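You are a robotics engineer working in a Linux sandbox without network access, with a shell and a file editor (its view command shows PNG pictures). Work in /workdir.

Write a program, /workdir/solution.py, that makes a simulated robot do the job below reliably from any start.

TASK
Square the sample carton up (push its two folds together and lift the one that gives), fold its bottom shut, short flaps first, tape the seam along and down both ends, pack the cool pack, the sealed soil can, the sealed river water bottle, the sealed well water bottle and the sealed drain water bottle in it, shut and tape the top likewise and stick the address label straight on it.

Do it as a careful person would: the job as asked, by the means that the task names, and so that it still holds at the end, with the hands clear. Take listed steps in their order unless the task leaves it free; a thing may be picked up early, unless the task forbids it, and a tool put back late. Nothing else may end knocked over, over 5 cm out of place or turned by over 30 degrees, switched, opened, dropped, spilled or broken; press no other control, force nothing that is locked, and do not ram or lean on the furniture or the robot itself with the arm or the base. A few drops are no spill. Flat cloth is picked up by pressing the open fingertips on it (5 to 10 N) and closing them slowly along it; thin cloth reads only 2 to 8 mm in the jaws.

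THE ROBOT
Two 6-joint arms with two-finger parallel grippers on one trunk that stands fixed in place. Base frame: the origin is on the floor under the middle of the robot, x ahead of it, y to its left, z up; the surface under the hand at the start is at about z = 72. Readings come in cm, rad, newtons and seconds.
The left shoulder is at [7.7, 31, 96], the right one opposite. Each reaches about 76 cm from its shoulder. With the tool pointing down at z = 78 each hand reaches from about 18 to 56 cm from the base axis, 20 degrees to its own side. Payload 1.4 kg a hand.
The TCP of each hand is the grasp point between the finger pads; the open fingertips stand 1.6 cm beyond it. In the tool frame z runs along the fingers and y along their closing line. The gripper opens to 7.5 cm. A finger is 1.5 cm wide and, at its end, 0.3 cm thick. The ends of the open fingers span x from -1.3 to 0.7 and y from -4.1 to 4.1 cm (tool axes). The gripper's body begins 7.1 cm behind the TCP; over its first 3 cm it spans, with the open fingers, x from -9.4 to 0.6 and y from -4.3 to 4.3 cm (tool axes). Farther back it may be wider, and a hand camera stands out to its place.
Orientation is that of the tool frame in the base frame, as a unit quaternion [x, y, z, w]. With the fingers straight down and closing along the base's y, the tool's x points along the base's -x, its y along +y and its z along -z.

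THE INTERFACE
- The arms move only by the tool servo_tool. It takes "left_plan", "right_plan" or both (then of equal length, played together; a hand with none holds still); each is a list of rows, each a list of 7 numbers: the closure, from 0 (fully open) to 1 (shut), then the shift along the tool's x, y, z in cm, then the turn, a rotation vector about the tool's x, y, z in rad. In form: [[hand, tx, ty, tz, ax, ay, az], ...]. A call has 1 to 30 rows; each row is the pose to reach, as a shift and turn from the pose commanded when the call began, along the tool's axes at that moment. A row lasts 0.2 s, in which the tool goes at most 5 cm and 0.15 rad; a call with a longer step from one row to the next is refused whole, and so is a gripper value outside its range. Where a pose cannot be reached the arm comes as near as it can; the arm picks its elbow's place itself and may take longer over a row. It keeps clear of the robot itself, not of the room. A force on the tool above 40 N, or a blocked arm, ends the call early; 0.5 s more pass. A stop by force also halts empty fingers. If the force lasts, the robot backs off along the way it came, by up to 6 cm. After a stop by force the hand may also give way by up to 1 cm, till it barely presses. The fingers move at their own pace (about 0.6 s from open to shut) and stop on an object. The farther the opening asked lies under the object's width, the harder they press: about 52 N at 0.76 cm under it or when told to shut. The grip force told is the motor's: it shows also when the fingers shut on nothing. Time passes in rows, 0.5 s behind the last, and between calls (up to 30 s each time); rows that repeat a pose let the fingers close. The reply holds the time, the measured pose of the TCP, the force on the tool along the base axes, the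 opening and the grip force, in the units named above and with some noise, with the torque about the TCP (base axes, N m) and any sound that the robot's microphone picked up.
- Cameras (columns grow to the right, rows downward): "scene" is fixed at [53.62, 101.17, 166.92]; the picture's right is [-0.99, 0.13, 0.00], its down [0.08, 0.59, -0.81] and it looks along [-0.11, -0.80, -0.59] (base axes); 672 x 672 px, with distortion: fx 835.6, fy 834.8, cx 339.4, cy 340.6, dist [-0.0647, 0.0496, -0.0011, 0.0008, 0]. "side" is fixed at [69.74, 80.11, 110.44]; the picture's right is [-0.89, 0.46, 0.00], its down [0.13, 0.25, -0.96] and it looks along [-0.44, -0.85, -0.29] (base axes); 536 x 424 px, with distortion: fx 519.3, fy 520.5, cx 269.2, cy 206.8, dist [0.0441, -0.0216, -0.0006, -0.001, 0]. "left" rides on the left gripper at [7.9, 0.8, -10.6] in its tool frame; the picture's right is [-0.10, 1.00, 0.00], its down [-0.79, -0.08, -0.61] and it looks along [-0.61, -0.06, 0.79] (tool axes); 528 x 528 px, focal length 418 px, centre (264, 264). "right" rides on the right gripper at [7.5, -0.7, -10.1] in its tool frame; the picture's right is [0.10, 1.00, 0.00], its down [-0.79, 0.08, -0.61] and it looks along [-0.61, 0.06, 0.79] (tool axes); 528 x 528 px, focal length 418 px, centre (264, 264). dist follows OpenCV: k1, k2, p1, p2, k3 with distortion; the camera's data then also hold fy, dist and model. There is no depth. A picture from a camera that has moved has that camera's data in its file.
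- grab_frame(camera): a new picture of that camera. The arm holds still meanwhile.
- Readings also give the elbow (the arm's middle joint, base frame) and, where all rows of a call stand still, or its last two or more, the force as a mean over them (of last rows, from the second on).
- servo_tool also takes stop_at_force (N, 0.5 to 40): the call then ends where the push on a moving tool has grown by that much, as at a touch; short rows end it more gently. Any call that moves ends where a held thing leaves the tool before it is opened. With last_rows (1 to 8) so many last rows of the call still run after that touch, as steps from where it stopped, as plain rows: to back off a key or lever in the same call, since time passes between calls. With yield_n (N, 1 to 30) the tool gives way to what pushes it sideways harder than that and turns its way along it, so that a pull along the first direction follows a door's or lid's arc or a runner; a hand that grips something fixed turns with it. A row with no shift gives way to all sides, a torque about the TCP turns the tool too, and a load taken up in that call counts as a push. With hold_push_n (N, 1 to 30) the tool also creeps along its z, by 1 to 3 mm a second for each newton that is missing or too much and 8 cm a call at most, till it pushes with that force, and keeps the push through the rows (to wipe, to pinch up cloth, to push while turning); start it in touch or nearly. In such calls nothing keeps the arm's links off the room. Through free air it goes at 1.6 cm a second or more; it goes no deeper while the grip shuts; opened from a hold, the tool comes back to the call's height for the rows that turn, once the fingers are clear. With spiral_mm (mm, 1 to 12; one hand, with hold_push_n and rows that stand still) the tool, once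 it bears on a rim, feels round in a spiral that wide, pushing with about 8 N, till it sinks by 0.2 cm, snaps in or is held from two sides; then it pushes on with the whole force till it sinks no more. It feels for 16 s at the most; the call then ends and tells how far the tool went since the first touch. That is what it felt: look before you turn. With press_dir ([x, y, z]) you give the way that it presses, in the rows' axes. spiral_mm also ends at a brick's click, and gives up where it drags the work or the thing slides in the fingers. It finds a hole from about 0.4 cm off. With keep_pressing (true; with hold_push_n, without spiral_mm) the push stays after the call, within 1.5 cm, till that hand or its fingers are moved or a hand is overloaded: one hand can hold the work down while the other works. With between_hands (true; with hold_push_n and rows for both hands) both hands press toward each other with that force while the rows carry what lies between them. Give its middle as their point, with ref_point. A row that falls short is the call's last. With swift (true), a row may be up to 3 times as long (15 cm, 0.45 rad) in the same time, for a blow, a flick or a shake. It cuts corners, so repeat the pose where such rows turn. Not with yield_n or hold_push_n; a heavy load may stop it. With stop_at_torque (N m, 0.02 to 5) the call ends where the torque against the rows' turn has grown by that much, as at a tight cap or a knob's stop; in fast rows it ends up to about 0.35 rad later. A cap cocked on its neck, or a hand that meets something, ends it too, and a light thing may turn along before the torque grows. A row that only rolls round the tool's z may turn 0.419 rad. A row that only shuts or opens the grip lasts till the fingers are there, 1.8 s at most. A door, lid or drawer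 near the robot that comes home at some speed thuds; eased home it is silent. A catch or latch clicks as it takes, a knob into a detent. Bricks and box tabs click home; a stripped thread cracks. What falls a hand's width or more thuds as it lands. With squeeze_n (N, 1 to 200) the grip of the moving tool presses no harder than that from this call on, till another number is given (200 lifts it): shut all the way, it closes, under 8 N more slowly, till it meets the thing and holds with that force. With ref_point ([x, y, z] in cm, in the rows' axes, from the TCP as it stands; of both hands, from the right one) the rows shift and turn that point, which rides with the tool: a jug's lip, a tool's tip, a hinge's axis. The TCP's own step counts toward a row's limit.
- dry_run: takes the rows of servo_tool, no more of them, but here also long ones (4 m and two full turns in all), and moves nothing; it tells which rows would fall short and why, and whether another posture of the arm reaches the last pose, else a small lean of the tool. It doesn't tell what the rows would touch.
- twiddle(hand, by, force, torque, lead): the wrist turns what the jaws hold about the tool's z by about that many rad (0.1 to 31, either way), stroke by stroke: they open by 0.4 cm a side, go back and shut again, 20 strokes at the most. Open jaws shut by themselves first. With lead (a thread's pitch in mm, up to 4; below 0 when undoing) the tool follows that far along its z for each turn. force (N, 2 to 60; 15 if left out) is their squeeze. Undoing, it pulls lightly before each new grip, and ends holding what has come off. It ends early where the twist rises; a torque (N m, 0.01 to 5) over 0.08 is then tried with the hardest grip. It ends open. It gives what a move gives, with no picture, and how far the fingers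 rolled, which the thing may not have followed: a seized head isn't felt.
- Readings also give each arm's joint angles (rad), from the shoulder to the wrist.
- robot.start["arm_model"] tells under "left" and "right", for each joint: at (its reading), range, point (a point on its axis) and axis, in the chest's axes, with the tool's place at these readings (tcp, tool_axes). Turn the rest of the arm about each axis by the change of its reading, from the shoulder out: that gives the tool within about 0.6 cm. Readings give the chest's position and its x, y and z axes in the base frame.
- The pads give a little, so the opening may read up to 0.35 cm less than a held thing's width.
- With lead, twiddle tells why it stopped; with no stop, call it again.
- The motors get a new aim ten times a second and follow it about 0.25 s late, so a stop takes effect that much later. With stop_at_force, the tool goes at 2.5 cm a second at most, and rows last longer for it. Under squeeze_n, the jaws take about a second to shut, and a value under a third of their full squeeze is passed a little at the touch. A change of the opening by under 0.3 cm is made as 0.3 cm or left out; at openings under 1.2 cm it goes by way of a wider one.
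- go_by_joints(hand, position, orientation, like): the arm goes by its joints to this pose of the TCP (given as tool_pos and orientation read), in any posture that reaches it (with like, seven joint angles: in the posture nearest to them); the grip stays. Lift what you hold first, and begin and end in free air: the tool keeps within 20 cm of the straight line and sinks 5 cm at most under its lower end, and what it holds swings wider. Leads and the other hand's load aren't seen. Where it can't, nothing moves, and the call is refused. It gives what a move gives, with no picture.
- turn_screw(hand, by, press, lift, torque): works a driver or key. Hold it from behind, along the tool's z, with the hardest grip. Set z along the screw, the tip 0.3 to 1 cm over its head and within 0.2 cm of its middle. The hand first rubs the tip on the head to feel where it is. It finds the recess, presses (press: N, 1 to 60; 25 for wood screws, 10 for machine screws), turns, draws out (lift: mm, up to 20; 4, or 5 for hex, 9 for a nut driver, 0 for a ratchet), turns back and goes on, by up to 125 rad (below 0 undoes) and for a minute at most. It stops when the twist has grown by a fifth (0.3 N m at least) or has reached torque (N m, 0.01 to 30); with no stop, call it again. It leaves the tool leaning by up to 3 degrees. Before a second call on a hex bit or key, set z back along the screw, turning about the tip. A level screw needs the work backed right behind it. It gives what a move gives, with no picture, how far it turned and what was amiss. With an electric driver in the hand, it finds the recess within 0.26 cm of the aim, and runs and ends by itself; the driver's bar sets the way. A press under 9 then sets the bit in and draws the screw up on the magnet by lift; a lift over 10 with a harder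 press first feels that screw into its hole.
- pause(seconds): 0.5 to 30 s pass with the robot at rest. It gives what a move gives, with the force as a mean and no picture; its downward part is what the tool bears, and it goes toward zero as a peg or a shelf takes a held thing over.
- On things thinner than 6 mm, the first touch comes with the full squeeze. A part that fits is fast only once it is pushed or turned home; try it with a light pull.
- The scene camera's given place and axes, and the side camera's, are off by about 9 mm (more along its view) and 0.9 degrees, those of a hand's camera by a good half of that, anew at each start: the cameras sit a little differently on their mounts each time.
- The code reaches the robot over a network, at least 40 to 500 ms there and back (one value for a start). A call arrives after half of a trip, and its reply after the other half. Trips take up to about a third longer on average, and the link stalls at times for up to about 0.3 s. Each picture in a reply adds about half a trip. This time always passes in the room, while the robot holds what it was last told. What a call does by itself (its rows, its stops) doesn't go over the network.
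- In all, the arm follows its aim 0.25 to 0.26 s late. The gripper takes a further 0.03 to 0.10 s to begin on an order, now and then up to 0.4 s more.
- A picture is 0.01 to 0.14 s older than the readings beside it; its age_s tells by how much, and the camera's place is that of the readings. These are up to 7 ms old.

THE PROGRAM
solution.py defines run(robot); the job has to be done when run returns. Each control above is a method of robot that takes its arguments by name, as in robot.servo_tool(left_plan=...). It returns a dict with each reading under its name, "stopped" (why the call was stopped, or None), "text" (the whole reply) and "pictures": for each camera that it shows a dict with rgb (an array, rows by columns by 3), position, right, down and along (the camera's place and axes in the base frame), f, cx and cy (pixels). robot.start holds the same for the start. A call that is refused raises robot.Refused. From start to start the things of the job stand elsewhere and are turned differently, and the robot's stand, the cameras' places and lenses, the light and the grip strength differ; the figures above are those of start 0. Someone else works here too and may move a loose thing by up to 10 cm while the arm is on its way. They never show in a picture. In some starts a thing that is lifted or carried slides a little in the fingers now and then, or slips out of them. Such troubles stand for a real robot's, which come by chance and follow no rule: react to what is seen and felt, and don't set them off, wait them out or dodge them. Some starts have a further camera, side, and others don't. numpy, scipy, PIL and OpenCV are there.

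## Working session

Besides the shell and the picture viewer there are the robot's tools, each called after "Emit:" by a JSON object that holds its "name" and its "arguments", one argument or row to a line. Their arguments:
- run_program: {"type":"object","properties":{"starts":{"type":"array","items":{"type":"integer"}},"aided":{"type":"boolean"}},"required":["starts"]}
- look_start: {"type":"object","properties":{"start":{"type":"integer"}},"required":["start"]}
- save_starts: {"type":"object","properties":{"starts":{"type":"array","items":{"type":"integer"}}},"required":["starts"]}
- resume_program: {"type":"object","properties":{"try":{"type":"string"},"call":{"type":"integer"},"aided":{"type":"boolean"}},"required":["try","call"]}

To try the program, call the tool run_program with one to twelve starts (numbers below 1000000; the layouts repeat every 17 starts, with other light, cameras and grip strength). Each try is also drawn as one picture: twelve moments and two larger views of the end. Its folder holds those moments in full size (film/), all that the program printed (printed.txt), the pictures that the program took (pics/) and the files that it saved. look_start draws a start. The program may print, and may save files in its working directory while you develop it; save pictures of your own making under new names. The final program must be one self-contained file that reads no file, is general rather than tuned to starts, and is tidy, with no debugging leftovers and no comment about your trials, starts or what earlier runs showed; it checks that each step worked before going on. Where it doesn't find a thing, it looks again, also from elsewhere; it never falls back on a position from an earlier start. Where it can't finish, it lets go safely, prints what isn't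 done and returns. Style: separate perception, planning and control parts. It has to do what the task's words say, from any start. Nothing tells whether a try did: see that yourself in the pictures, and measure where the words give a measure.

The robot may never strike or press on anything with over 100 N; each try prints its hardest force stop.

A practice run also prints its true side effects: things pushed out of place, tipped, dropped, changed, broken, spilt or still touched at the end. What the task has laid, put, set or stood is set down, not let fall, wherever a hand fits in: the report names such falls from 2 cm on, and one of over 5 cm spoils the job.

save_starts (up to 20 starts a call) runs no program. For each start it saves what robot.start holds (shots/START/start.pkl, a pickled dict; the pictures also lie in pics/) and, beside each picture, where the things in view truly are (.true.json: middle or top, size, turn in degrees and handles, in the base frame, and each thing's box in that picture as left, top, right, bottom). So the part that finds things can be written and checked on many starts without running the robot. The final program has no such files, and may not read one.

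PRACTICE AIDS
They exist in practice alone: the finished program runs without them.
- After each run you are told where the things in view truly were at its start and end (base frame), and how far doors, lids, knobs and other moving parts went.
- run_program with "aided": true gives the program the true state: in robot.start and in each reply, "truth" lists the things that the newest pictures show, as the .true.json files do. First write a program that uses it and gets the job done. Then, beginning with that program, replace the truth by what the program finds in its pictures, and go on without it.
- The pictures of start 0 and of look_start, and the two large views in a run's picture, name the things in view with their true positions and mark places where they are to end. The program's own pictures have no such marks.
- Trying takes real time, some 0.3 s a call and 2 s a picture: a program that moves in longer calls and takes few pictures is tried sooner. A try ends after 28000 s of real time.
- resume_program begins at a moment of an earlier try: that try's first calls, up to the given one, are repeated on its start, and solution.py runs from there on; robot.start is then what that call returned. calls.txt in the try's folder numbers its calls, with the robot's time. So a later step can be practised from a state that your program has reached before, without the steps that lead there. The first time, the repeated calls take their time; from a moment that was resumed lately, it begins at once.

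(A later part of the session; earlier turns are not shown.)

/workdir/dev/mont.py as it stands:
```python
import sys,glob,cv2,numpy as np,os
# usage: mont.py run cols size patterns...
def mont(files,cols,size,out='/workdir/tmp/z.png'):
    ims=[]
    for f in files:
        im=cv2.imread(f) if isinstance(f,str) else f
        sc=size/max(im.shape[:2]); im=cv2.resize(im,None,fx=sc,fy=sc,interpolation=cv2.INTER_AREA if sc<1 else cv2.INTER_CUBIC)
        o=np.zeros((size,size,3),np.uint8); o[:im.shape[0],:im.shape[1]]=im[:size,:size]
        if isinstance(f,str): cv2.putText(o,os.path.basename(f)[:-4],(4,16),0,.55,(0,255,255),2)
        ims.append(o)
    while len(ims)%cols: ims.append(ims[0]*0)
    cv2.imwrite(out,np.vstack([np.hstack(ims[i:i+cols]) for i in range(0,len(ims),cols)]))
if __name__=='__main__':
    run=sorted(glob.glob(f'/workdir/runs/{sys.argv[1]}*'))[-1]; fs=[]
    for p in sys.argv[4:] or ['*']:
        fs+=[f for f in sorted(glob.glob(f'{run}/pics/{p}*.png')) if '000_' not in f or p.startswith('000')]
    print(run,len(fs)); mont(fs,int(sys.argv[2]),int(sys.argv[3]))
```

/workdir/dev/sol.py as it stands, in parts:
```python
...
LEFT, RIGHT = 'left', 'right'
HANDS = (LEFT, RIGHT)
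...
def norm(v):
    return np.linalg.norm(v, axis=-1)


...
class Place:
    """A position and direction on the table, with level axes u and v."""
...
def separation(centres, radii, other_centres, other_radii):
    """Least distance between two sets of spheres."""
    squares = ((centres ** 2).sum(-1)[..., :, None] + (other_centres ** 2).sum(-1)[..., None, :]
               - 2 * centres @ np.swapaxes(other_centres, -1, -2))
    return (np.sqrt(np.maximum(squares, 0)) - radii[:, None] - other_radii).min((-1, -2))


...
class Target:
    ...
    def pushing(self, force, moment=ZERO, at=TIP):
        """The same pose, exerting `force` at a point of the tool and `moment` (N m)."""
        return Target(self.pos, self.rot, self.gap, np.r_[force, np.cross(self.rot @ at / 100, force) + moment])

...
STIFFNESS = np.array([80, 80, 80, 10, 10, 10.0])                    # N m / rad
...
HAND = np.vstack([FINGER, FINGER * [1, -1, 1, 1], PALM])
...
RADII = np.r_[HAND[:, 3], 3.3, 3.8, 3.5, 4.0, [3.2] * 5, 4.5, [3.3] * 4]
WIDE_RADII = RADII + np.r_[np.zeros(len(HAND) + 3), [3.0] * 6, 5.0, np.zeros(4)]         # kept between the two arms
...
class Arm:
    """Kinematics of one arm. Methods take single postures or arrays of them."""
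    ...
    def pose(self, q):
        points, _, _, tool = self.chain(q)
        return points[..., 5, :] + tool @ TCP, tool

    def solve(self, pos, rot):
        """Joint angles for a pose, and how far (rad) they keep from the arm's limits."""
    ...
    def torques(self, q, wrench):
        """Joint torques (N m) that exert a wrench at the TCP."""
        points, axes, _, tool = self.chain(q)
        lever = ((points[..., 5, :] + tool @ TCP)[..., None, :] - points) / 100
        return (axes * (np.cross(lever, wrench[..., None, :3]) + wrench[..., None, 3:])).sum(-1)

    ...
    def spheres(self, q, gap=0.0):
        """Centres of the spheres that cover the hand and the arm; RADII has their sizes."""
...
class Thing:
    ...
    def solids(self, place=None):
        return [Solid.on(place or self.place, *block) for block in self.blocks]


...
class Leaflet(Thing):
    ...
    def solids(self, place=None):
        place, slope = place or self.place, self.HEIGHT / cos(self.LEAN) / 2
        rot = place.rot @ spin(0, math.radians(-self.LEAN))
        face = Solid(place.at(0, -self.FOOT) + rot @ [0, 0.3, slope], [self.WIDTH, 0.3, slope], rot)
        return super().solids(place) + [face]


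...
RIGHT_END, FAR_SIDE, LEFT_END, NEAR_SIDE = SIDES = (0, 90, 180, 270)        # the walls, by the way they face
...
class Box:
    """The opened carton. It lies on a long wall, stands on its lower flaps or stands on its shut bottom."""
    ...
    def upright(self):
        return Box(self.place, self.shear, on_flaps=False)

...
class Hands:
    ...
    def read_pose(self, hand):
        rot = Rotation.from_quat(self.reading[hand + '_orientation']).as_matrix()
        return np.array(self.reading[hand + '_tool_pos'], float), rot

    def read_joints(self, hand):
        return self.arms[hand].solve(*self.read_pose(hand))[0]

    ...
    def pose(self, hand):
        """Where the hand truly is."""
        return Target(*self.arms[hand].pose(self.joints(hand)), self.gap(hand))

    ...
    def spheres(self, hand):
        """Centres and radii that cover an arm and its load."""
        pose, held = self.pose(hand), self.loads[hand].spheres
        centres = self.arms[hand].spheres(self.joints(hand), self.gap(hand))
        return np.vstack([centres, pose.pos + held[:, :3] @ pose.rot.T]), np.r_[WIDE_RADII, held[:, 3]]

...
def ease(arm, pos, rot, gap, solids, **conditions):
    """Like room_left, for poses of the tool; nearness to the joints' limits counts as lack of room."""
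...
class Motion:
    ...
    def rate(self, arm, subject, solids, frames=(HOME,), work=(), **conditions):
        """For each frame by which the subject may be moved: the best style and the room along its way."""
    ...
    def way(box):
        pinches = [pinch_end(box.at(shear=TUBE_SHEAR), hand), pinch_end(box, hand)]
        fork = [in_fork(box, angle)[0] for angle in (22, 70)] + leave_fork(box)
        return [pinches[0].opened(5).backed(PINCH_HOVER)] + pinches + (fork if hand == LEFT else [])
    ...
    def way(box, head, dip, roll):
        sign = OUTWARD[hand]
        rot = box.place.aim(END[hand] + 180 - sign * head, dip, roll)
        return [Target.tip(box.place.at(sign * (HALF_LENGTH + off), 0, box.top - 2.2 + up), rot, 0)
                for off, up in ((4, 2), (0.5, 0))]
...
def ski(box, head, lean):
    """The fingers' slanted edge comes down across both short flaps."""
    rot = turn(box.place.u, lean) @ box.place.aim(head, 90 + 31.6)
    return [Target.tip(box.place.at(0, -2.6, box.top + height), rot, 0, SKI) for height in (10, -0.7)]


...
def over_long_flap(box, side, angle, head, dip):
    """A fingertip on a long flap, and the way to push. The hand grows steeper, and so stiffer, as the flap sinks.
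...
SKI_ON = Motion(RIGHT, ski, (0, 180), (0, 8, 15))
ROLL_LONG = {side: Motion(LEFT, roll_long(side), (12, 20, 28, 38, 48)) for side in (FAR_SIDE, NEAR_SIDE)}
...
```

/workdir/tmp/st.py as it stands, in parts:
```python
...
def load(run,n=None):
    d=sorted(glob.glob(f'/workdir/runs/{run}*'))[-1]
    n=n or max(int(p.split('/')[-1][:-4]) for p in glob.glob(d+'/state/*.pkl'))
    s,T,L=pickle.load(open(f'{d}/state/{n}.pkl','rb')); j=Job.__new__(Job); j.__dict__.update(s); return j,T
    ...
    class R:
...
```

```bash
cd /workdir; cat src/l_erect.py; sed -n 14,34p src/b_robot.py; sed -n 113,129p src/b_robot.py; grep -h "out of reach" runs/12[0-6]*/log.txt | grep -o "(row [0-9]*: [^)]*" | sed 's/row [0-9]*//' | sort | uniq -c
```

```text
AJAR = 28                                # a tube that is sheared flatter than this can't be stood up


class Erector(Packer):
    """From the flat carton to the square tube, standing bottom up."""

    def style(self, motion, subject, **conditions):
        """The best style for a motion among the things as they stand."""
        solids = self.world.solids(self.world.carton)
        (style,), (room,) = motion.rate(self.arms[motion.hand], subject, solids, **conditions)
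        if room < -1:
            raise Setback('no room for the hand')
        return style

    def way(self, motion, subject, **conditions):
        return motion.way(subject, *self.style(motion, subject, **conditions))

    def slide_flat(self, goal):
        """Slide the flat carton to a place under a fingertip of each hand."""
        hands, world, flat = self.hands, self.world, self.world.carton
        for _ in range(5):
            if flat.place.moved(8).distance(goal.moved(8)) < 1.2 and abs(wrap(flat.place.yaw - goal.yaw)) < 4:
                return
            path, ways = slide_path(world, goal), None
            for count in (9, 5) if path else ():
                ways = ways or plan_slide(world, self.arms, path[:count], world.solids(flat))
            if not ways:
                raise Setback('no way to slide the carton')
            self.approach(**{hand: way[0].raised(5) for hand, way in ways.items()})
            self.confirm(flat, *HANDS)
            hands.move(**{hand: way[0].raised(1.2) for hand, way in ways.items()})
            hands.move(CREEP, ramp=0.7, **{hand: [way[0], way[0].pushing(-4 * Z)] for hand, way in ways.items()})
            hands.move(1.2, **{hand: [b.pushing(2.2 * unit(b.pos - a.pos + 1e-6) - 4 * Z) for a, b in zip(way, way[1:])]
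                               for hand, way in ways.items()})
            hands.move(**{hand: [way[-1], way[-1].raised(7)] for hand, way in ways.items()})
            flat.place = path[len(ways[LEFT]) - 1]
            self.find(flat)

    def pop_open(self, flat, start):
        """Press the right fold against the left fingertip and lift it. Returns the carton's place if it gave.

        Only a push near the seam between the two layers opens the carton; a lower one clamps it shut.
        """
        hands = self.hands
        hands.skim(RIGHT, start, -8 * flat.u)
        touch = Target.tip(hands.pose(RIGHT).point(), start.rot)
        flat, lifted = flat.moved(flat.local(touch.point())[0] - 0.2 - FLAT_ENDS[1]), touch.raised(2.5)
        hands.move(0.5, right=[touch.pushing(-3 * flat.u), lifted.pushing(-5 * flat.u)])
        if hands.lag(RIGHT) @ flat.u > -1.2:
            hands.move(0.6, right=[lifted.pushing(-16 * flat.u), prising(flat, 22, start.rot),
                                           prising(flat, 38, start.rot)])
            if norm(hands.pose(RIGHT).point() - flat.at(FLAT_ENDS[0])) < 38.1:
                return flat
            hands.move(0.6, right=[lifted.pushing(-3 * flat.u), touch.pushing(-3 * flat.u)])
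        else:
            hands.move(0.6, right=lifted.shifted(2 * flat.u))
        hands.move(0.6, right=touch.shifted(2 * flat.u + 0.5 * Z))
        return None

    def prise_flat(self, stop, lift):
        """Set a fingertip on the table beyond each fold and make the right fold give. Returns the carton's place."""
        hands, flat = self.hands, self.world.flat.place
        self.approach(left=stop[0], right=lift[0])
        self.confirm(self.world.flat, *HANDS)
        hands.move(1.0, left=stop[1].raised(1.3), right=lift[1].raised(1.3))
        hands.move(CREEP, left=stop[1].raised(-0.6), right=lift[1].raised(-0.6))
        floor, rot = hands.pose(RIGHT).point()[2], lift[0].rot
        hands.move(CREEP, left=stop[1].shifted(hands.lag(LEFT) - 0.9 * Z), right=lift[1].raised(floor - TABLE_Z + 1.2))
        for height in (0.84, 0.98, 0.7, 0.9, 0.6):
            opened = self.pop_open(flat, Target.tip([*hands.targets[RIGHT].point()[:2], floor + height], rot))
            if opened:
                return opened
        raise Setback('the fold does not give')

    def reach_folds(self, stop, rot):
        """Set a fingertip at each fold of a tube that is only ajar."""
        hands, tube = self.hands, self.world.carton
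        self.approach(left=stop[0], right=Target.tip(fold_arc(tube.place, tube.shear, 19) + 3 * Z, rot, 0))
        self.confirm_box(*HANDS)
        hands.move(1.0, left=stop[1].raised(1.3), right=Target.tip(fold_arc(tube.place, tube.shear, 18), rot))
        hands.move(CREEP, left=stop[1].raised(-0.9), right=prising(tube.place, tube.shear, rot).slack())

    def square_up(self):
        """Push the carton's folds together and lift the right one, till the tube stays open."""
        hands, carton = self.hands, self.world.carton
        stop, lift = self.way(STOP_FOLD, carton.place), self.way(LIFT_FOLD, carton.place)
        rot = lift[0].rot
        if carton is self.world.flat:
            place, reached = self.prise_flat(stop, lift), 38
        else:
            place, reached = carton.place, carton.shear
            self.reach_folds(stop, rot)
        self.world.carton = Box(place, TUBE_SHEAR, lying=True)
        hands.move(1.0, right=[prising(place, angle, rot) for angle in np.linspace(reached + 12, 110, 5)])
        back = [(angle, 15.9) for angle in range(100, 49, -10)] + [(42, 17.5), (40, 21)]
        hands.move(1.0, right=[Target.tip(fold_arc(place, *stop), rot) for stop in back])
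        hands.move(left=[stop[1].raised(2), stop[0].raised(8).shifted(-3 * place.u)],
                   right=Target.tip(fold_arc(place, 45, 27), rot))

    def open_carton(self):
        world = self.world
        if world.carton is world.flat:
            self.slide_flat(self.flat_place)
        if world.carton is world.flat or world.carton.lying and world.carton.shear < AJAR:
            self.square_up()
            if self.find_box(15, 3).shear < AJAR:
                raise Setback('the carton has closed again')

    def stand_up(self):
        """Stand the lying tube on its top flaps at the work place."""
        self.open_carton()
        lying = self.world.carton
        if lying.lying:
            room, hand, style, standing = plan_raising(self.arms, lying, self.holding_place(), self.world.solids(lying))
            if room < -1:
                raise Setback('no room to stand the carton up')
            needed = raising_zone(lying, hand, style, standing, berth=0)
            with suppress(Setback):
                for item in in_the_way(self.world, needed):
                    self.put_aside(item, np.vstack([needed, self.zone]))
            self.raise_by_flap(hand, standing, *style)
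            if self.find_box(15, 8, or_else=[lying]).lying:
                raise Setback('the carton does not stand')

    def raise_by_flap(self, hand, standing, dip, skew, roll):
        """Lift the lying carton by its uppermost flap, carry it to its place and set it down on end."""
        hands, lying = self.hands, self.world.carton
        fork = fork_flap(lying, dip, skew, roll)
        self.approach(**{hand: fork[0]})
        self.confirm_box(hand)
        hands.move(1.2, **{hand: fork[1:]})
        hands.grip(hand, 0)
        if hands.gap(hand) < 0.12:
            raise Setback('the flap is not in the fingers')
        self.world.carton = standing
        hands.move(1.5, 5, **{hand: carry_tube(lying, standing, skew, roll)})
        hands.grip(hand, 2.0)
        upright = raised_flap(lying_like(standing), 88, 72, skew, roll).opened(3.5)
        hands.move(1.0, **{hand: [upright, upright.raised(FORK_DEPTH + 3)]})

    def holding_place(self):
        return plan_holding(self.world, self.arms, self.work)[0]

    def hold_square(self):
        """Pinch both short flaps and pull the tube square."""
        hands, box, place = self.hands, self.world.carton, self.holding_place()
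        self.approach(**{hand: pinch_end(box, hand).opened(5).backed(PINCH_HOVER) for hand in HANDS})
        self.confirm_box(*HANDS)
        hands.move(1.2, **{hand: pinch_end(box, hand).opened(5) for hand in HANDS})
        hands.move(rest=4, **{hand: pinch_end(box, hand) for hand in HANDS})
        if min(map(hands.gap, HANDS)) < 0.12:
            raise Setback('a short flap is not in the fingers')
        stages = [box.at(box.place.toward(place, 0.5), (box.shear + 90) / 2), box.at(place, 90),
                  box.at(place.moved(yaw=-8), 100), box.at(place, 92)]
        hands.move(1.2, 5, **{hand: [pinch_end(stage, hand) for stage in stages] for hand in HANDS})
        lag = sum(map(hands.lag, HANDS)) / 2
        self.world.carton = box.at(place.moved(v=0.7 * lag @ place.v), 90)

# Spheres that cover the hand: x, y, z, radius. A finger's y counts from its pad.
FINGER = np.array([
    [0.1, 0.2, 1.15, 0.5], [-0.1, 0.3, 0.2, 0.75], [-1.4, 0.3, -0.3, 0.6], [-0.3, 0.5, -1.2, 1.0],
    [-2.4, 0.5, -1.4, 0.9], [-0.6, 0.9, -2.9, 1.4], [-3.0, 0.8, -3.0, 1.3], [-5.2, 0.8, -3.4, 1.1],
    [-7.3, 1.0, -4.4, 1.1], [-0.8, 1.4, -5.0, 1.7], [-3.5, 1.4, -5.0, 1.7], [-6.2, 1.4, -5.4, 1.6],
    [-8.4, 1.5, -5.2, 1.3], [-0.9, 2.0, -6.6, 1.7], [-8.0, 2.0, -6.4, 1.6]])
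PALM = np.array([[x, y, -7.6, 1.9] for x in (-1, -4.4, -7.8) for y in (-3, 0, 3)] + [
    [-8, 0, -10.3, 2], [-4.4, 0, -11, 3.1], [-4.4, 0, -14, 3.1], [-4.4, 0, -17, 3.3],
    [1, 0, -12.2, 0.9], [4.5, 0, -12.2, 0.9], [8.2, 0, -12, 1.9]])
HAND = np.vstack([FINGER, FINGER * [1, -1, 1, 1], PALM])
HAND_SIDE = np.r_[np.ones(len(FINGER)), -np.ones(len(FINGER)), np.zeros(len(PALM))]
RADII = np.r_[HAND[:, 3], 3.3, 3.8, 3.5, 4.0, [3.2] * 5, 4.5, [3.3] * 4]
WIDE_RADII = RADII + np.r_[np.zeros(len(HAND) + 3), [3.0] * 6, 5.0, np.zeros(4)]         # kept between the two arms
FROM_TIP = np.r_[norm(HAND[:, :3] - TIP), np.full(len(RADII) - len(HAND), 20.0)]

BEAM = Solid([3.8, 0, 82.4], [11.9, 43.3, 2.6])
TRUNK = [BEAM, Solid.post(0, 0, 6.5, 0, 85), Solid.post(-3.5, 0, 2.5, 85, 170)]
SHOULDERS = [Solid.post(6, y, 4.5, 85, 99) for y in (30, -30)]


    def spheres(self, q, gap=0.0):
        """Centres of the spheres that cover the hand and the arm; RADII has their sizes."""
        points, axes, forearm, tool = self.chain(q)
        shoulder, elbow, knuckle, wrist = (points[..., i, :] for i in range(1, 5))
        up, crook = -self.sign * axes[..., 4, :], elbow + FOREARM[2] * forearm[..., 2]
        links = ([wrist + 3.5 * up, wrist + 6.5 * up, (wrist + knuckle) / 2 + 2 * up]
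                 + [knuckle + (crook - knuckle) * t for t in np.arange(6) / 5]
                 + [elbow + (shoulder - elbow) * t for t in np.arange(5) / 5])
        return np.concatenate([hand_spheres(wrist + tool @ TCP, tool, gap), np.stack(links, -2)], -2)


def trunk_clearance(spheres):
    outer = len(HAND) + 6
    return np.minimum(clearance(spheres, RADII, TRUNK),
                      clearance(spheres[..., :outer, :], RADII[:outer], SHOULDERS))


      4 (: the arm would meet the other arm; shor
      1 (: the arm would meet the robot's body;
      1 (: the arm would meet the robot's body; 
      5 (: the arm would meet the robot's body; s
```

```bash
cd /workdir; cat tmp/st.py; cat dev/at.py | head -40; grep -h "would meet" runs/1[012]*/log.txt | cut -c1-110 | awk '{print $2}' | sed 's/:.*//' | sort | uniq -c; grep -n "def style" -A14 src/k_items.py src/j_worker.py | cut -d- -f3- | head -40
```

```text
import sys,pickle,glob,time; sys.path.insert(0,'/workdir/dev')
import sol
from sol import *
from plan import why
np.set_printoptions(precision=1,suppress=True,linewidth=220)
def load(run,n=None):
    d=sorted(glob.glob(f'/workdir/runs/{run}*'))[-1]
    n=n or max(int(p.split('/')[-1][:-4]) for p in glob.glob(d+'/state/*.pkl'))
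    s,T,L=pickle.load(open(f'{d}/state/{n}.pkl','rb')); j=Job.__new__(Job); j.__dict__.update(s); return j,T
import json
def picture(j,path,posture=None):
    d=json.load(open(path[:-4]+'.json')); d['rgb']=cv2.imread(path)[...,::-1]; name=path[:-4].split('_')[-1]
    class R:
        Refused=Exception
        def grab_frame(s,camera): return {'pictures':{camera:d},'text':''}
    j.hands.robot=R(); return j.eyes.take(name)
# at.py RUN first last cols size [cams] : pictures taken between two calls, cropped about the box
import sys,glob,json,re; sys.path.insert(0,'/workdir/dev')
from mont import *; from base import load
run=sorted(glob.glob(f'/workdir/runs/{sys.argv[1]}*'))[-1]; a,b=map(int,sys.argv[2:4])
calls=[int(l.split()[0]) for l in open(run+'/calls.txt') if 'grab_frame' in l]
fs=[f for f in sorted(glob.glob(run+'/pics/*.png'),key=lambda f:int(os.path.basename(f).split('_')[0])) if '/000_' not in f]
calls=calls[len(calls)-len(fs):]; ims=[]; cams=sys.argv[6].split(',') if len(sys.argv)>6 else None
for n,f in zip(calls,fs):
    cam=f.split('_')[-1][:-4]
    if a<=n<=b and (not cams or cam in cams):
        im=cv2.imread(f)
        if len(sys.argv)>7:
            P=np.array(sys.argv[7:10],float); c=load(f[:-4]); s=int(c.K[0,0]*float(sys.argv[10])/np.linalg.norm(P-c.pos)); im=cv2.getRectSubPix(im,(2*s,2*s),tuple(map(float,c.proj(P))))
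        im=cv2.resize(im,(int(sys.argv[5]),)*2,interpolation=cv2.INTER_CUBIC); cv2.putText(im,f'{n} {cam}',(4,16),0,.55,(0,255,255),2); ims.append(im)
print(len(ims)); os.system('rm -f /workdir/tmp/z.png'); mont(ims,int(sys.argv[4]),int(sys.argv[5]))
      1 finish_long
      2 let_go
      6 pinch_long
      1 raise_by_flap
      2 withdraw
```

```bash
cd /workdir; cat tmp/plan.py; cat > tmp/a1.py <<'EOF'
from st import *
j,T=load('126_start25',325); h=j.hands; w=j.world
for hand in HANDS: print(hand,h.read_pose(hand)[0],np.degrees(h.read_joints(hand)))
L=h.arms[LEFT].spheres(h.read_joints(LEFT),4.5); R=h.arms[RIGHT].spheres(h.read_joints(RIGHT),0)
d=norm(L[:,None]-R)-RADII[:,None]-RADII; i,k=np.unravel_index(d.argmin(),d.shape); print(d.min(),i,k,len(HAND),L[i],R[k])
d=norm(L[:,None]-R)-WIDE_RADII[:,None]-WIDE_RADII; i,k=np.unravel_index(d.argmin(),d.shape); print(d.min(),i,k,len(HAND),L[i],R[k])
box=w.carton; print(box.numbers)
print(SKI_ON.rate(h.arms[RIGHT],box,w.solids(box)), ROLL_LONG[FAR_SIDE].rate(h.arms[LEFT],box,w.solids(box)))
def sp(hand,t): return h.arms[hand].spheres(h.arms[hand].solve(t.pos,t.rot)[0],t.gap)
for st in SKI_ON.styles:
    a=ski(box,*st)[1]; e=ease(h.arms[RIGHT],a.pos[None],a.rot[None],0,w.solids(box))
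    print(st,e,[round(float(min(separation(sp(LEFT,t),WIDE_RADII,sp(RIGHT,a),WIDE_RADII) for t in ROLL_LONG[FAR_SIDE].way(box,*s)[:3])),1) for s in ROLL_LONG[FAR_SIDE].styles])
EOF
cd tmp; python3 a1.py
```

```text
import sys,glob,pickle,time; sys.path.insert(0,'/workdir/dev')
from sol import *
np.set_printoptions(precision=1,suppress=True,linewidth=220)
short=lambda n:n.replace('sample ','').replace('sealed ','').replace('red ','').replace('carton leaflet','leaflet')
ARMS={h:Arm(h) for h in HANDS}
def world_of(n):
    T={short(k):v for k,v in pickle.load(open(glob.glob(f'/workdir/runs/05[23]_start{n}/data.pkl')[0],'rb'))[2].items()}; w=World()
    for t in w.things():
        if t.name in T: t.place=Place(*T[t.name]['centre'][:2],T[t.name]['yaw'])
    tb=Place(*w.gun.place.origin[:2],round((w.gun.place.yaw-10)/45)*45).moved(8.35,35); w.table=Table(tb,np.array([32,55])); w.leaflet.place=tb.moved(20.1,-25.4,-90)
    return w
def why(h,t,solids=(),work=(),other=None,held=None,tag=''):
    arm=ARMS[h]; q,lee=arm.solve(t.pos,t.rot); S=arm.spheres(q,t.gap); o,r=S[PAST_TIP],RADII[PAST_TIP]; d={'ik':20*lee,'trunk':trunk_clearance(S)-1.5,'table':((o[:,2]-r-72)/TAPER).min()}
    if len(solids): d['solids']=clearance(S,RADII,solids)
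    if len(work):
        m=np.array([(s.distance(o)-r)/TAPER for s in work]); i,k=np.unravel_index(m.argmin(),m.shape); k=PAST_TIP[k]; d[f'work{i}@{HAND[k,:3] if k<len(HAND) else k}']=m.min()
    if other is not None: d['other']=separation(S,RADII,*other)
    d['all']=room_left(arm,q,t.gap,solids,other,() if held is None else held)
    print('   ',tag,{k:round(float(v),1) for k,v in d.items() if v<3},np.degrees(q).round())
left [45.5 -4.7 98.6] [ 32.7  18.5 120.8 -40.3  60.6  -3. ]
right [ 43.9 -24.6  90.8] [ 27.6  23.7 104.5  51.2 123.  -93.7]
0.8031627800714967 17 47 46 [ 43.2  -5.8 100.1] [ 43.3 -10.5 102.4]
0.8031627800714967 17 47 46 [ 43.2  -5.8 100.1] [ 43.3 -10.5 102.4]
[ 43.5 -19.  -59.3  90.   88.   -7.4  88.    0.5]
([(180, 0)], array([4.7])) ([(12,)], array([3.3]))
(0, 0) [4.7] [5.6, 4.1, 2.6, 0.9, -0.4]
(0, 8) [7.8] [6.3, 4.8, 3.4, 1.9, 0.4]
(0, 15) [10.6] [6.7, 5.2, 3.9, 2.4, 1.2]
(180, 0) [8.5] [1.6, 0.2, -1.3, -2.8, -4.2]
(180, 8) [8.5] [1.7, 0.3, -1.1, -2.9, -4.6]
(180, 15) [8.4] [1.6, 0.3, -1.1, -2.7, -4.1]
```

```bash
cd /workdir; for s in 28 30 39; do echo "--- $s"; grep -B7 "cannot bear down" runs/126_start$s/log.txt | cut -c1-200; done; grep -h "bear_down" runs/12[3-6]*/log.txt | cut -c1-100 | awk '{ $1="";$2=""; print}' | tail -50
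```

```text
--- 28
   T [52.8, -13.1, 77.2] yaw -63 tilt 90 | Bt=86 Ft=55 Lt=90 Rt=90
#652 bear_down:732 L 41,-13,83 e4.4,-0.3,1.2 a11 g5.6 F0,0,-12 STOP stopped in row 7 (left hand): the arm was blocked (hand on something outside); the command
   T [52.9, -13.3, 77.2] yaw -64 tilt 90 | Ft=52
#653 bear_down:732 L 41,-13,83 e4.0,-0.4,1.3 a9 g5.6 F0,0,-10 STOP stopped in row 12 (left hand): the arm was blocked (hand on something outside); the comman
   T [52.3, -13.1, 77.2] yaw -62 tilt 90 | Bt=84
#654 bear_down:732 L 41,-13,83 e3.8,-0.5,1.5 a9 g5.6 F0,0,-8 STOP stopped in row 10 (left hand): the arm was blocked (hand on something outside); the comman
   T [51.5, -12.8, 77.2] yaw -61 tilt 90 | Ft=45
Setback while trying to tape the top: the hand cannot bear down
--- 30
   T [50.2, -12.8, 77.2] yaw -63 tilt 90 | Bt=38 Ft=53 Lt=87 Rt=87
#667 bear_down:732 L 40,-11,83 e4.9,0.3,2.5 a11 g5.6 F0,0,-12 STOP stopped in row 7 (left hand): the arm was blocked; the commanded pose is now the measured 
   T [50.2, -12.9, 77.2] yaw -63 tilt 90 | Bt=24 Ft=36 Lt=86 Rt=86
#668 bear_down:732 L 40,-11,83 e4.1,-0.2,1.8 a11 g5.6 F0,0,-11 STOP stopped in row 12 (left hand): the arm was blocked (hand on something outside); the comman
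   T [49.8, -12.5, 77.2] yaw -61 tilt 90 | Ft=49
#669 bear_down:732 L 40,-11,83 e3.5,-0.3,1.8 a9 g5.6 F0,0,-9 STOP stopped in row 10 (left hand): the arm was blocked (hand on something outside); the comman
   T [49.0, -12.1, 77.2] yaw -58 tilt 90 |
Setback while trying to tape the top: the hand cannot bear down
--- 39
   T [33.3, -22.7, 85.1] yaw -56 tilt 90 | Bb=90 Fb=90 Lb=90 Rb=90
#301 bear_down:732 L 37,-13,91 e1.1,-1.4,0.5 a4 g5.6 F0,0,-16 STOP stopped in row 10 (left hand): the arm was blocked (hand on something outside); the comman
   T [33.6, -23.0, 85.1] yaw -56 tilt 90 | Bb=83 Fb=87
#302 bear_down:732 L 37,-13,91 e1.6,-1.6,0.6 a6 g5.6 F0,0,-13 STOP stopped in row 15 (left hand): the arm was blocked (hand on something outside); the comman
   T [34.2, -23.3, 85.1] yaw -56 tilt 90 | Bb=81
#303 bear_down:732 L 37,-13,91 e1.5,-1.3,0.9 a5 g5.6 F0,0,-11 STOP stopped in row 12 (left hand): the arm was blocked (hand on something outside); the comman
   T [34.2, -23.1, 85.1] yaw -55 tilt 90 | Bb=79 Fb=85
Setback while trying to tape the bottom: the hand cannot bear down
--
   T [31.9, -23.3, 85.1] yaw -48 tilt 90 | Bb=90 Fb=90
#331 bear_down:732 L 36,-13,91 e0.6,0.5,0.3 a2 g5.6 F0,0,-16 STOP stopped in row 10 (left hand): the arm was blocked (hand on something outside); the comman
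   T [32.4, -23.9, 85.1] yaw -49 tilt 90 | Bb=82 Fb=88
#332 bear_down:732 L 36,-13,91 e1.3,-0.2,0.5 a4 g5.6 F0,0,-13 STOP stopped in row 15 (left hand): the arm was blocked (hand on something outside); the comman
   T [32.9, -24.4, 85.1] yaw -49 tilt 90 | Bb=78
#333 bear_down:732 L 36,-13,91 e2.1,-1.0,0.8 a6 g5.6 F0,0,-11 STOP stopped in row 12 (left hand): the arm was blocked (hand on something outside); the comman
   T [33.5, -25.1, 85.1] yaw -50 tilt 90 | Bb=74
Setback while trying to tape the bottom: the hand cannot bear down
  L 36,-16,91 e0.4,-0.7,0.4 a2 g5.6 F0,0,-14
  L 41,-14,90 e-0.0,-0.1,0.7 a1 g0.0 F0,0,-13
  L 38,-12,91 e0.1,-0.8,0.1 a2 g5.5 F0,0,-16
  L 44,-10,90 e0.1,-0.2,0.5 a1 g0.0 F0,0,-16
  L 41,-13,83 e4.4,-0.3,1.2 a11 g5.6 F0,0,-12 STOP stopped in row 7 (left hand): th
  L 41,-13,83 e4.0,-0.4,1.3 a9 g5.6 F0,0,-10 STOP stopped in row 12 (left hand): th
  L 41,-13,83 e3.8,-0.5,1.5 a9 g5.6 F0,0,-8 STOP stopped in row 10 (left hand): the
  L 39,-12,83 e-1.4,0.4,-0.1 a2 g5.6 F0,0,-12
  L 45,-10,82 e-1.2,0.5,0.3 a2 g0.0 F0,0,-12
  L 38,-12,91 e0.4,-1.0,0.6 a2 g5.5 F0,0,-16
  L 43,-10,90 e0.2,-0.1,0.9 a1 g0.0 F0,0,-16
  L 40,-11,83 e4.9,0.3,2.5 a11 g5.6 F0,0,-12 STOP stopped in row 7 (left hand): the
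  L 40,-11,83 e4.1,-0.2,1.8 a11 g5.6 F0,0,-11 STOP stopped in row 12 (left hand): t
  L 40,-11,83 e3.5,-0.3,1.8 a9 g5.6 F0,0,-9 STOP stopped in row 10 (left hand): the
  L 38,-11,83 e-0.8,-0.2,0.4 a1 g5.6 F0,0,-12
  L 44,-9,82 e-1.3,0.4,0.6 a1 g0.0 F0,0,-12
  L 33,-17,91 e0.7,-1.0,0.4 a2 g5.6 F0,0,-14
  L 40,-14,90 e0.6,-0.1,0.7 a1 g0.0 F0,0,-12
  L 37,-16,83 e3.6,-0.8,1.7 a9 g5.6 F0,0,-11 STOP stopped in row 6 (left hand): the
  L 37,-16,83 e2.4,-0.0,0.7 a6 g5.6 F0,0,-10 STOP stopped in row 11 (left hand): th
  L 37,-16,83 e1.6,0.2,0.3 a4 g5.6 F0,0,-8
  L 33,-15,83 e-1.2,0.2,0.2 a1 g5.6 F0,0,-12
  L 40,-13,82 e-1.2,0.4,0.6 a1 g0.0 F0,0,-12
  L 37,-13,91 e1.1,-1.4,0.5 a4 g5.6 F0,0,-16 STOP stopped in row 10 (left hand): th
  L 37,-13,91 e1.6,-1.6,0.6 a6 g5.6 F0,0,-13 STOP stopped in row 15 (left hand): th
  L 37,-13,91 e1.5,-1.3,0.9 a5 g5.6 F0,0,-11 STOP stopped in row 12 (left hand): th
  L 36,-13,91 e0.6,0.5,0.3 a2 g5.6 F0,0,-16 STOP stopped in row 10 (left hand): the
  L 36,-13,91 e1.3,-0.2,0.5 a4 g5.6 F0,0,-13 STOP stopped in row 15 (left hand): th
  L 36,-13,91 e2.1,-1.0,0.8 a6 g5.6 F0,0,-11 STOP stopped in row 12 (left hand): th
```

```bash
cd /workdir; grep -B16 "^#652" runs/126_start28/log.txt | cut -c1-170; echo; grep -B14 "^#667" runs/126_start30/log.txt | cut -c1-170;  echo; grep -B10 "^#301" runs/126_start39/log.txt | cut -c1-170; ls runs/126_start28/ runs/126_start28/film; grep "^65[0-9]" runs/126_start28/calls.txt | cut -c1-100
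```

```text
#634 finish_long:2859 L 32,-5,87 e-0.2,0.0,-0.3 a1 g2.6 
#636 look_at:2334 R 33,-30,113 e-0.2,-0.1,0.1 a1 g7.4 
   box  [ 44.4 -18.  -64.6  90.7  88.4  22.9  88.4  24.7] err [-1.2 -1.2 -0.6  0.2  4.7  0.5  4.7 -0. ] (np.float64(0.8016997167138811), 2)
#639 look_at:2334 R 37,-31,111 e-0.0,0.1,-0.0 a0 g7.4 
   box  [ 44.1 -17.8 -64.3  91.6  88.9  23.1  89.2  25.8] err [-1.4 -1.  -0.3  1.2  5.2  0.7  5.5  1.1] (np.float64(0.8492307692307692), 2)
   off leafl[-2.  -0.1 -0.5] tape [-2.9 -0.1  0.1]
== checkpoint 640 11 fold the long top flaps  cpu=1 t=1646
#643 look_at:2334 R 5,-55,102 e-0.0,-0.0,0.2 a1 g7.4 
   find tape gun [ -5.9 -51.8 344.9] err [-2.2 -0.1 -1.1] [0.85, 0.54]
#645 approach:2292 L 46,-12,95 e-0.0,-0.0,0.1 a0 g5.6 
   T [52.9, -13.1, 77.2] yaw -64 tilt 90 | Rw=90
#646 approach:2292 R 39,-23,93 e-0.2,-0.0,0.1 a0 g0.0 
#650 shut_longs:2902 L 46,-12,90 e0.0,-0.1,0.2 a1 g5.6 | R 39,-23,88 e-0.2,-0.0,0.1 a0 g0.0 
   T [52.9, -13.1, 77.2] yaw -64 tilt 90 | Ft=24
#651 shut_longs:2904 L 41,-13,83 e3.6,-0.2,1.5 a8 g5.6 F-0,-0,-7 | R 43,-21,83 e-1.1,0.3,0.4 a4 g0.0 F0,0,-7 
   T [52.8, -13.1, 77.2] yaw -63 tilt 90 | Bt=86 Ft=55 Lt=90 Rt=90
#652 bear_down:732 L 41,-13,83 e4.4,-0.3,1.2 a11 g5.6 F0,0,-12 STOP stopped in row 7 (left hand): the arm was blocked (hand on something outside); the command

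   box  [ 43.1 -15.6 -62.   90.7  89.6  23.4  88.2  23.8] err [0.3 1.  1.  0.8 nan 0.9 5.1 1.3] (np.float64(1.0052770448548813), 2)
#653 look_at:2334 R 29,-23,107 e0.0,-0.1,-0.2 a1 g7.5 
   box  [ 43.  -15.8 -61.8  90.3  93.5  24.8  86.9  25.2] err [0.2 0.8 1.2 0.5 nan 2.3 3.8 2.7] (np.float64(0.858560794044665), 2)
   off leafl[1.6 0.8 1.9] addre[0.1 1.4 1.2] tape [ 2.  -0.2  2.7]
== checkpoint 654 11 fold the long top flaps  cpu=1 t=1630
#657 look_at:2334 R 12,-44,93 e-0.2,0.1,-0.2 a1 g7.5 
   find tape gun [  6.7 -52.  356.8] err [2.1 0.3 1.8] [0.55, 0.68]
#659 approach:2292 L 45,-9,95 e0.2,0.2,-0.1 a0 g5.6 
#660 approach:2292 R 35,-30,95 e0.0,-0.0,-0.1 a0 g0.0 
#661 approach:2292 R 38,-22,93 e-0.1,0.0,-0.2 a0 g0.0 
#665 shut_longs:2902 L 45,-9,90 e0.2,0.1,0.1 a1 g5.6 | R 38,-22,88 e-0.0,-0.0,-0.1 a1 g0.0 
   T [50.1, -12.9, 77.2] yaw -63 tilt 90 | Rw=90
#666 shut_longs:2904 L 40,-11,83 e3.5,0.1,2.3 a8 g5.5 F-0,-0,-7 | R 42,-19,83 e-5.2,-0.1,0.4 a15 g0.0 F0,0,-7 
   T [50.2, -12.8, 77.2] yaw -63 tilt 90 | Bt=38 Ft=53 Lt=87 Rt=87
#667 bear_down:732 L 40,-11,83 e4.9,0.3,2.5 a11 g5.6 F0,0,-12 STOP stopped in row 7 (left hand): the arm was blocked; the commanded pose is now the measured 

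#289 look_at:2334 R 23,-44,102 e-0.1,-0.0,-0.1 a1 g7.5 
#290 look_at:2334 R 4,-48,91 e0.1,0.1,-0.1 a0 g7.5 
#291 look_at:2334 R 4,-48,91 e0.1,0.1,-0.1 a0 g7.5 
   find tape gun [ -1.1 -51.3 353.1] err [1.  0.1 0.1] [0.69, 0.52]
#293 approach:2292 L 43,-11,102 e-0.1,-0.1,0.3 a0 g5.6 
#294 approach:2292 R 33,-37,100 e-0.5,-1.3,-0.1 a5 g0.0 
#295 approach:2292 R 36,-24,101 e0.3,-0.0,-0.2 a1 g0.0 
#299 shut_longs:2902 L 43,-11,97 e-0.2,-0.1,-0.6 a1 g5.6 | R 36,-24,96 e0.1,0.1,0.1 a1 g0.0 
#300 shut_longs:2904 L 37,-13,91 e0.5,-0.6,0.1 a2 g5.5 F-0,-0,-7 | R 40,-22,91 e-0.2,0.3,-0.1 a1 g0.0 F0,0,-7 
   T [33.3, -22.7, 85.1] yaw -56 tilt 90 | Bb=90 Fb=90 Lb=90 Rb=90
#301 bear_down:732 L 37,-13,91 e1.1,-1.4,0.5 a4 g5.6 F0,0,-16 STOP stopped in row 10 (left hand): the arm was blocked (hand on something outside); the comman
runs/126_start28/:
calls.txt
ends12.png
ends7.png
film
film.png
free.pkl
log.txt
pics
printed.txt
sol_copy.py
solution.py
state
todo_copy.py

runs/126_start28/film:
00_0s.png
01_287s.png
02_762s.png
03_1037s.png
04_1242s.png
05_1579s.png
06_1713s.png
07_1764s.png
08_1985s.png
09_2018s.png
10_2122s.png
11_2152s.png
650 1664.8 s servo_tool
651 1668.9 s servo_tool
652 1671.6 s servo_tool
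653 1675.4 s servo_tool
654 1678.7 s servo_tool
655 1679.0 s grab_frame
656 1680.3 s servo_tool
657 1681.9 s servo_tool
658 1683.9 s servo_tool
659 1686.1 s servo_tool
```

```bash
cd /workdir; python3 dev/at.py 126_start28 646 655 3 500 scene,left 45 -15 85 16; cp tmp/z.png tmp/z1.png; grep -h -A1 "shut_longs:" runs/1[12]*/log.txt | grep -A1 "F-\?0,-\?0,-7" | grep "^#" | cut -c1-120 | awk '{$1="";$2="";print}' | grep ",8[23] e" | tail -30
```

```text
3
  L 38,-12,83 e1.1,-0.8,0.6 a3 g5.6 F-0,-0,-7 | R 41,-20,83 e-0.3,0.4,0.2 a2 g0.0 F0,0,-7 head pan,
  L 41,-13,83 e3.6,-0.2,1.5 a8 g5.6 F-0,-0,-7 | R 43,-21,83 e-1.1,0.3,0.4 a4 g0.0 F0,0,-7
  L 39,-12,83 e-1.2,0.4,-0.1 a2 g5.6 F-0,-0,-7 | R 42,-21,83 e0.2,-0.1,0.0 a1 g0.0 F0,0,-7
  L 40,-11,83 e3.5,0.1,2.3 a8 g5.5 F-0,-0,-7 | R 42,-19,83 e-5.2,-0.1,0.4 a15 g0.0 F0,0,-7
  L 38,-11,83 e-0.7,-0.2,0.4 a1 g5.6 F-0,-0,-7 | R 42,-19,83 e-0.0,0.2,0.0 a0 g0.0 F0,0,-7
  L 37,-16,83 e2.6,-0.2,1.4 a6 g5.6 F-0,-0,-7 | R 39,-25,83 e-6.5,-0.7,-0.4 a16 g0.0 F0,0,-7
  L 33,-15,83 e-1.2,0.2,0.2 a1 g5.6 F-0,-0,-7 | R 37,-24,83 e0.9,-0.0,0.5 a2 g0.0 F0,0,-7
```

View /workdir/tmp/z1.png

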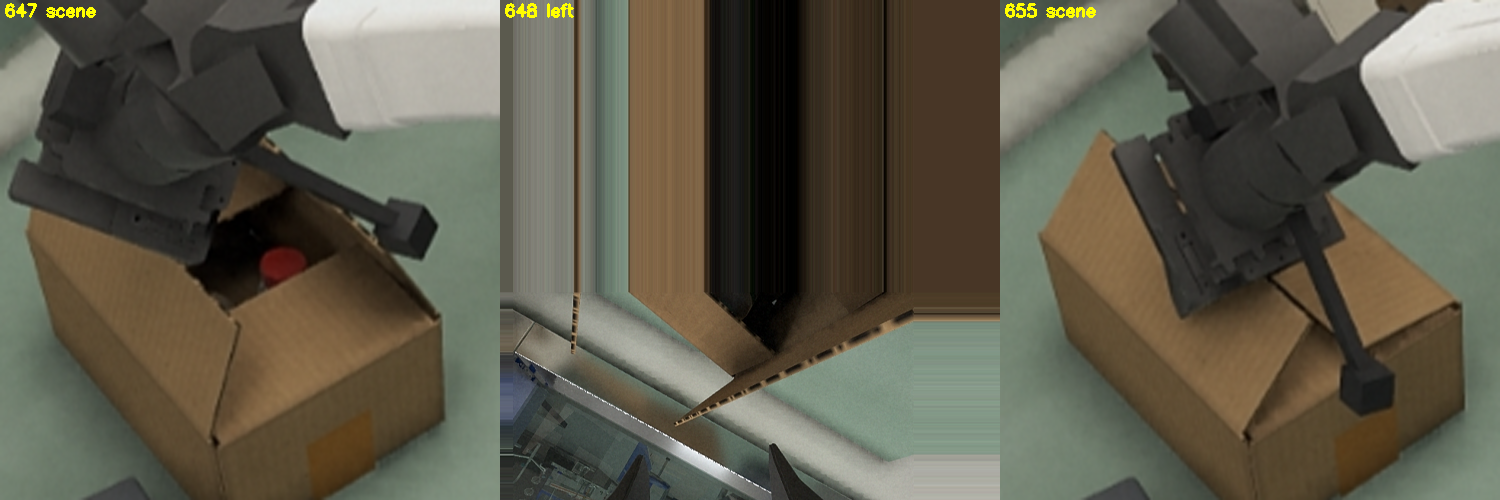

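```bash
cd /workdir; grep -h "blocked" runs/126_start39/log.txt | head -1 | cut -c100-400; grep -n "class Target" -A52 src/a_geometry.py | cut -d- -f2- | grep -v '^$' | head -60; sed -n 89,112p src/b_robot.py
```

```text
he arm was blocked (hand on something outside); the comman
177:class Target:
    """A pose of the TCP with the finger gap (None: as it is) and the wrench to exert there."""
    def __init__(self, pos, rot, gap=None, wrench=np.zeros(6)):
        self.pos, self.rot, self.gap, self.wrench = np.array(pos, float), rot, gap, wrench
    @classmethod
    def tip(cls, point, rot, gap=None, offset=TIP):
        """The pose that brings a point of the tool, by default the fingertips, to `point`."""
        return cls(np.asarray(point, float) - rot @ offset, rot, gap)
    def point(self, offset=TIP):
        return self.pos + self.rot @ offset
    def shifted(self, shift):
        return Target(self.pos + shift, self.rot, self.gap, self.wrench)
    def raised(self, height):
        return self.shifted(height * Z)
    def backed(self, distance):
        return self.shifted(-distance * self.rot[:, 2])
    def opened(self, gap):
        return Target(self.pos, self.rot, gap, self.wrench)
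    def slack(self):
        return Target(self.pos, self.rot, self.gap)
    def pushing(self, force, moment=ZERO, at=TIP):
        """The same pose, exerting `force` at a point of the tool and `moment` (N m)."""
        return Target(self.pos, self.rot, self.gap, np.r_[force, np.cross(self.rot @ at / 100, force) + moment])
    def carried(self, source, goal):
        """This pose after what it holds has gone from one place to another."""
        change = goal.rot @ source.rot.T
        wrench = np.r_[change @ self.wrench[:3], change @ self.wrench[3:]]
        return Target(goal.world(source.local(self.pos)), change @ self.rot, self.gap, wrench)
    def toward(self, other, share):
        rot = self.rot @ from_rotvec(share * to_rotvec(self.rot.T @ other.rot))
        return Target(self.pos + share * (other.pos - self.pos), rot, self.gap + share * (other.gap - self.gap),
                      self.wrench + share * (other.wrench - self.wrench))
    def leeway(self, q):
        reading = q - self.offset
        return np.minimum(reading - JOINT_LOW, JOINT_HIGH - reading).min(-1)

    def torques(self, q, wrench):
        """Joint torques (N m) that exert a wrench at the TCP."""
        points, axes, _, tool = self.chain(q)
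        lever = ((points[..., 5, :] + tool @ TCP)[..., None, :] - points) / 100
        return (axes * (np.cross(lever, wrench[..., None, :3]) + wrench[..., None, 3:])).sum(-1)

    def weight_torques(self, q):
        """Joint torques (N m) that bear the arm's own weight."""
        points, axes, _, tool = self.chain(q)
        shoulder, elbow, knuckle, wrist = (points[..., i, :] for i in range(1, 5))
        links = ((12.0, (shoulder + elbow) / 2, 2), (8.5, (elbow + knuckle) / 2, 3),
                 (4.5, (knuckle + wrist) / 2, 4), (9.0, wrist + 5 * tool[..., 2], 6))
        return sum(weight * (axes * np.cross(centre[..., None, :] - points, Z / 100)).sum(-1)
                   * (np.arange(6) < bearers) for weight, centre, bearers in links)

    def bending(self, q, wrench, drag):
        """True joint angles less their readings, in this posture and under this wrench."""
        torques = self.weight_torques(q) + self.torques(q, wrench)
        return self.offset - FLEX * torques - PLAY * np.tanh(torques / 0.12 + drag * [3, 0, 0, 0, 0, 0])
```

```bash
cd /workdir; cat > tmp/a2.py <<'EOF'
from st import *
arm=Arm(LEFT)
for W in [(42,-17,-60),(38,-18.7,-53),(37.5,-18,-48),(40,-22,-60),(46,-14,-45)]:
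  for box in (Box(Place(*W),90),Box(Place(*W),90).upright()):
    out=[]
    for dip in (55,62,70):
        t=over_long_flap(box,FAR_SIDE,89,0,dip)[0]; q=arm.solve(t.pos,t.rot)[0]
        d=arm.pose(q+arm.torques(q,t.pushing(-Z).wrench)/STIFFNESS)[0]-t.pos
        out.append(f'{dip}: {norm(d):.3f} {np.round(d,2).tolist()} room {ease(arm,t.pos[None],t.rot[None],t.gap,[])[0]:.1f}')
    print(W,box.top,*out)
EOF
cd tmp; python3 a2.py; grep -h "blocked" ../runs/126_start39/calls.txt | head -2
```

```text
(42, -17, -60) 18.37 55: 0.703 [-0.23, 0.31, -0.59] room 10.5 62: 0.603 [-0.19, 0.25, -0.52] room 8.6 70: 0.492 [-0.12, 0.16, -0.45] room 1.6
(42, -17, -60) 10.5 55: 0.733 [-0.28, 0.37, -0.57] room 10.2 62: 0.639 [-0.23, 0.31, -0.51] room 9.9 70: 0.535 [-0.17, 0.23, -0.45] room 6.8
(38, -18.7, -53) 18.37 55: 0.698 [-0.21, 0.33, -0.58] room 10.6 62: 0.598 [-0.17, 0.27, -0.51] room 10.2 70: 0.489 [-0.11, 0.18, -0.44] room 3.3
(38, -18.7, -53) 10.5 55: 0.727 [-0.25, 0.39, -0.56] room 7.0 62: 0.632 [-0.21, 0.33, -0.5] room 8.3 70: 0.528 [-0.16, 0.25, -0.44] room 8.6
(37.5, -18, -48) 18.37 55: 0.685 [-0.21, 0.33, -0.56] room 10.7 62: 0.588 [-0.17, 0.27, -0.5] room 10.3 70: 0.482 [-0.12, 0.18, -0.43] room 4.5
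(37.5, -18, -48) 10.5 55: 0.713 [-0.25, 0.39, -0.55] room 5.4 62: 0.621 [-0.21, 0.33, -0.48] room 6.8 70: 0.519 [-0.16, 0.25, -0.43] room 8.5
(40, -22, -60) 18.37 55: 0.736 [-0.2, 0.32, -0.63] room 9.6 62: 0.631 [-0.16, 0.25, -0.55] room 3.4 70: 2.230 [-1.04, 1.6, -1.16] room -3.7
(40, -22, -60) 10.5 55: 0.771 [-0.25, 0.39, -0.62] room 9.8 62: 0.674 [-0.21, 0.33, -0.55] room 8.4 70: 0.562 [-0.15, 0.23, -0.49] room 1.2
(46, -14, -45) 18.37 55: 0.710 [-0.26, 0.29, -0.59] room 10.5 62: 0.609 [-0.21, 0.23, -0.52] room 8.2 70: 0.495 [-0.14, 0.15, -0.45] room 1.1
(46, -14, -45) 10.5 55: 0.741 [-0.31, 0.35, -0.58] room 10.2 62: 0.645 [-0.26, 0.29, -0.51] room 9.9 70: 0.540 [-0.19, 0.22, -0.46] room 6.3
```

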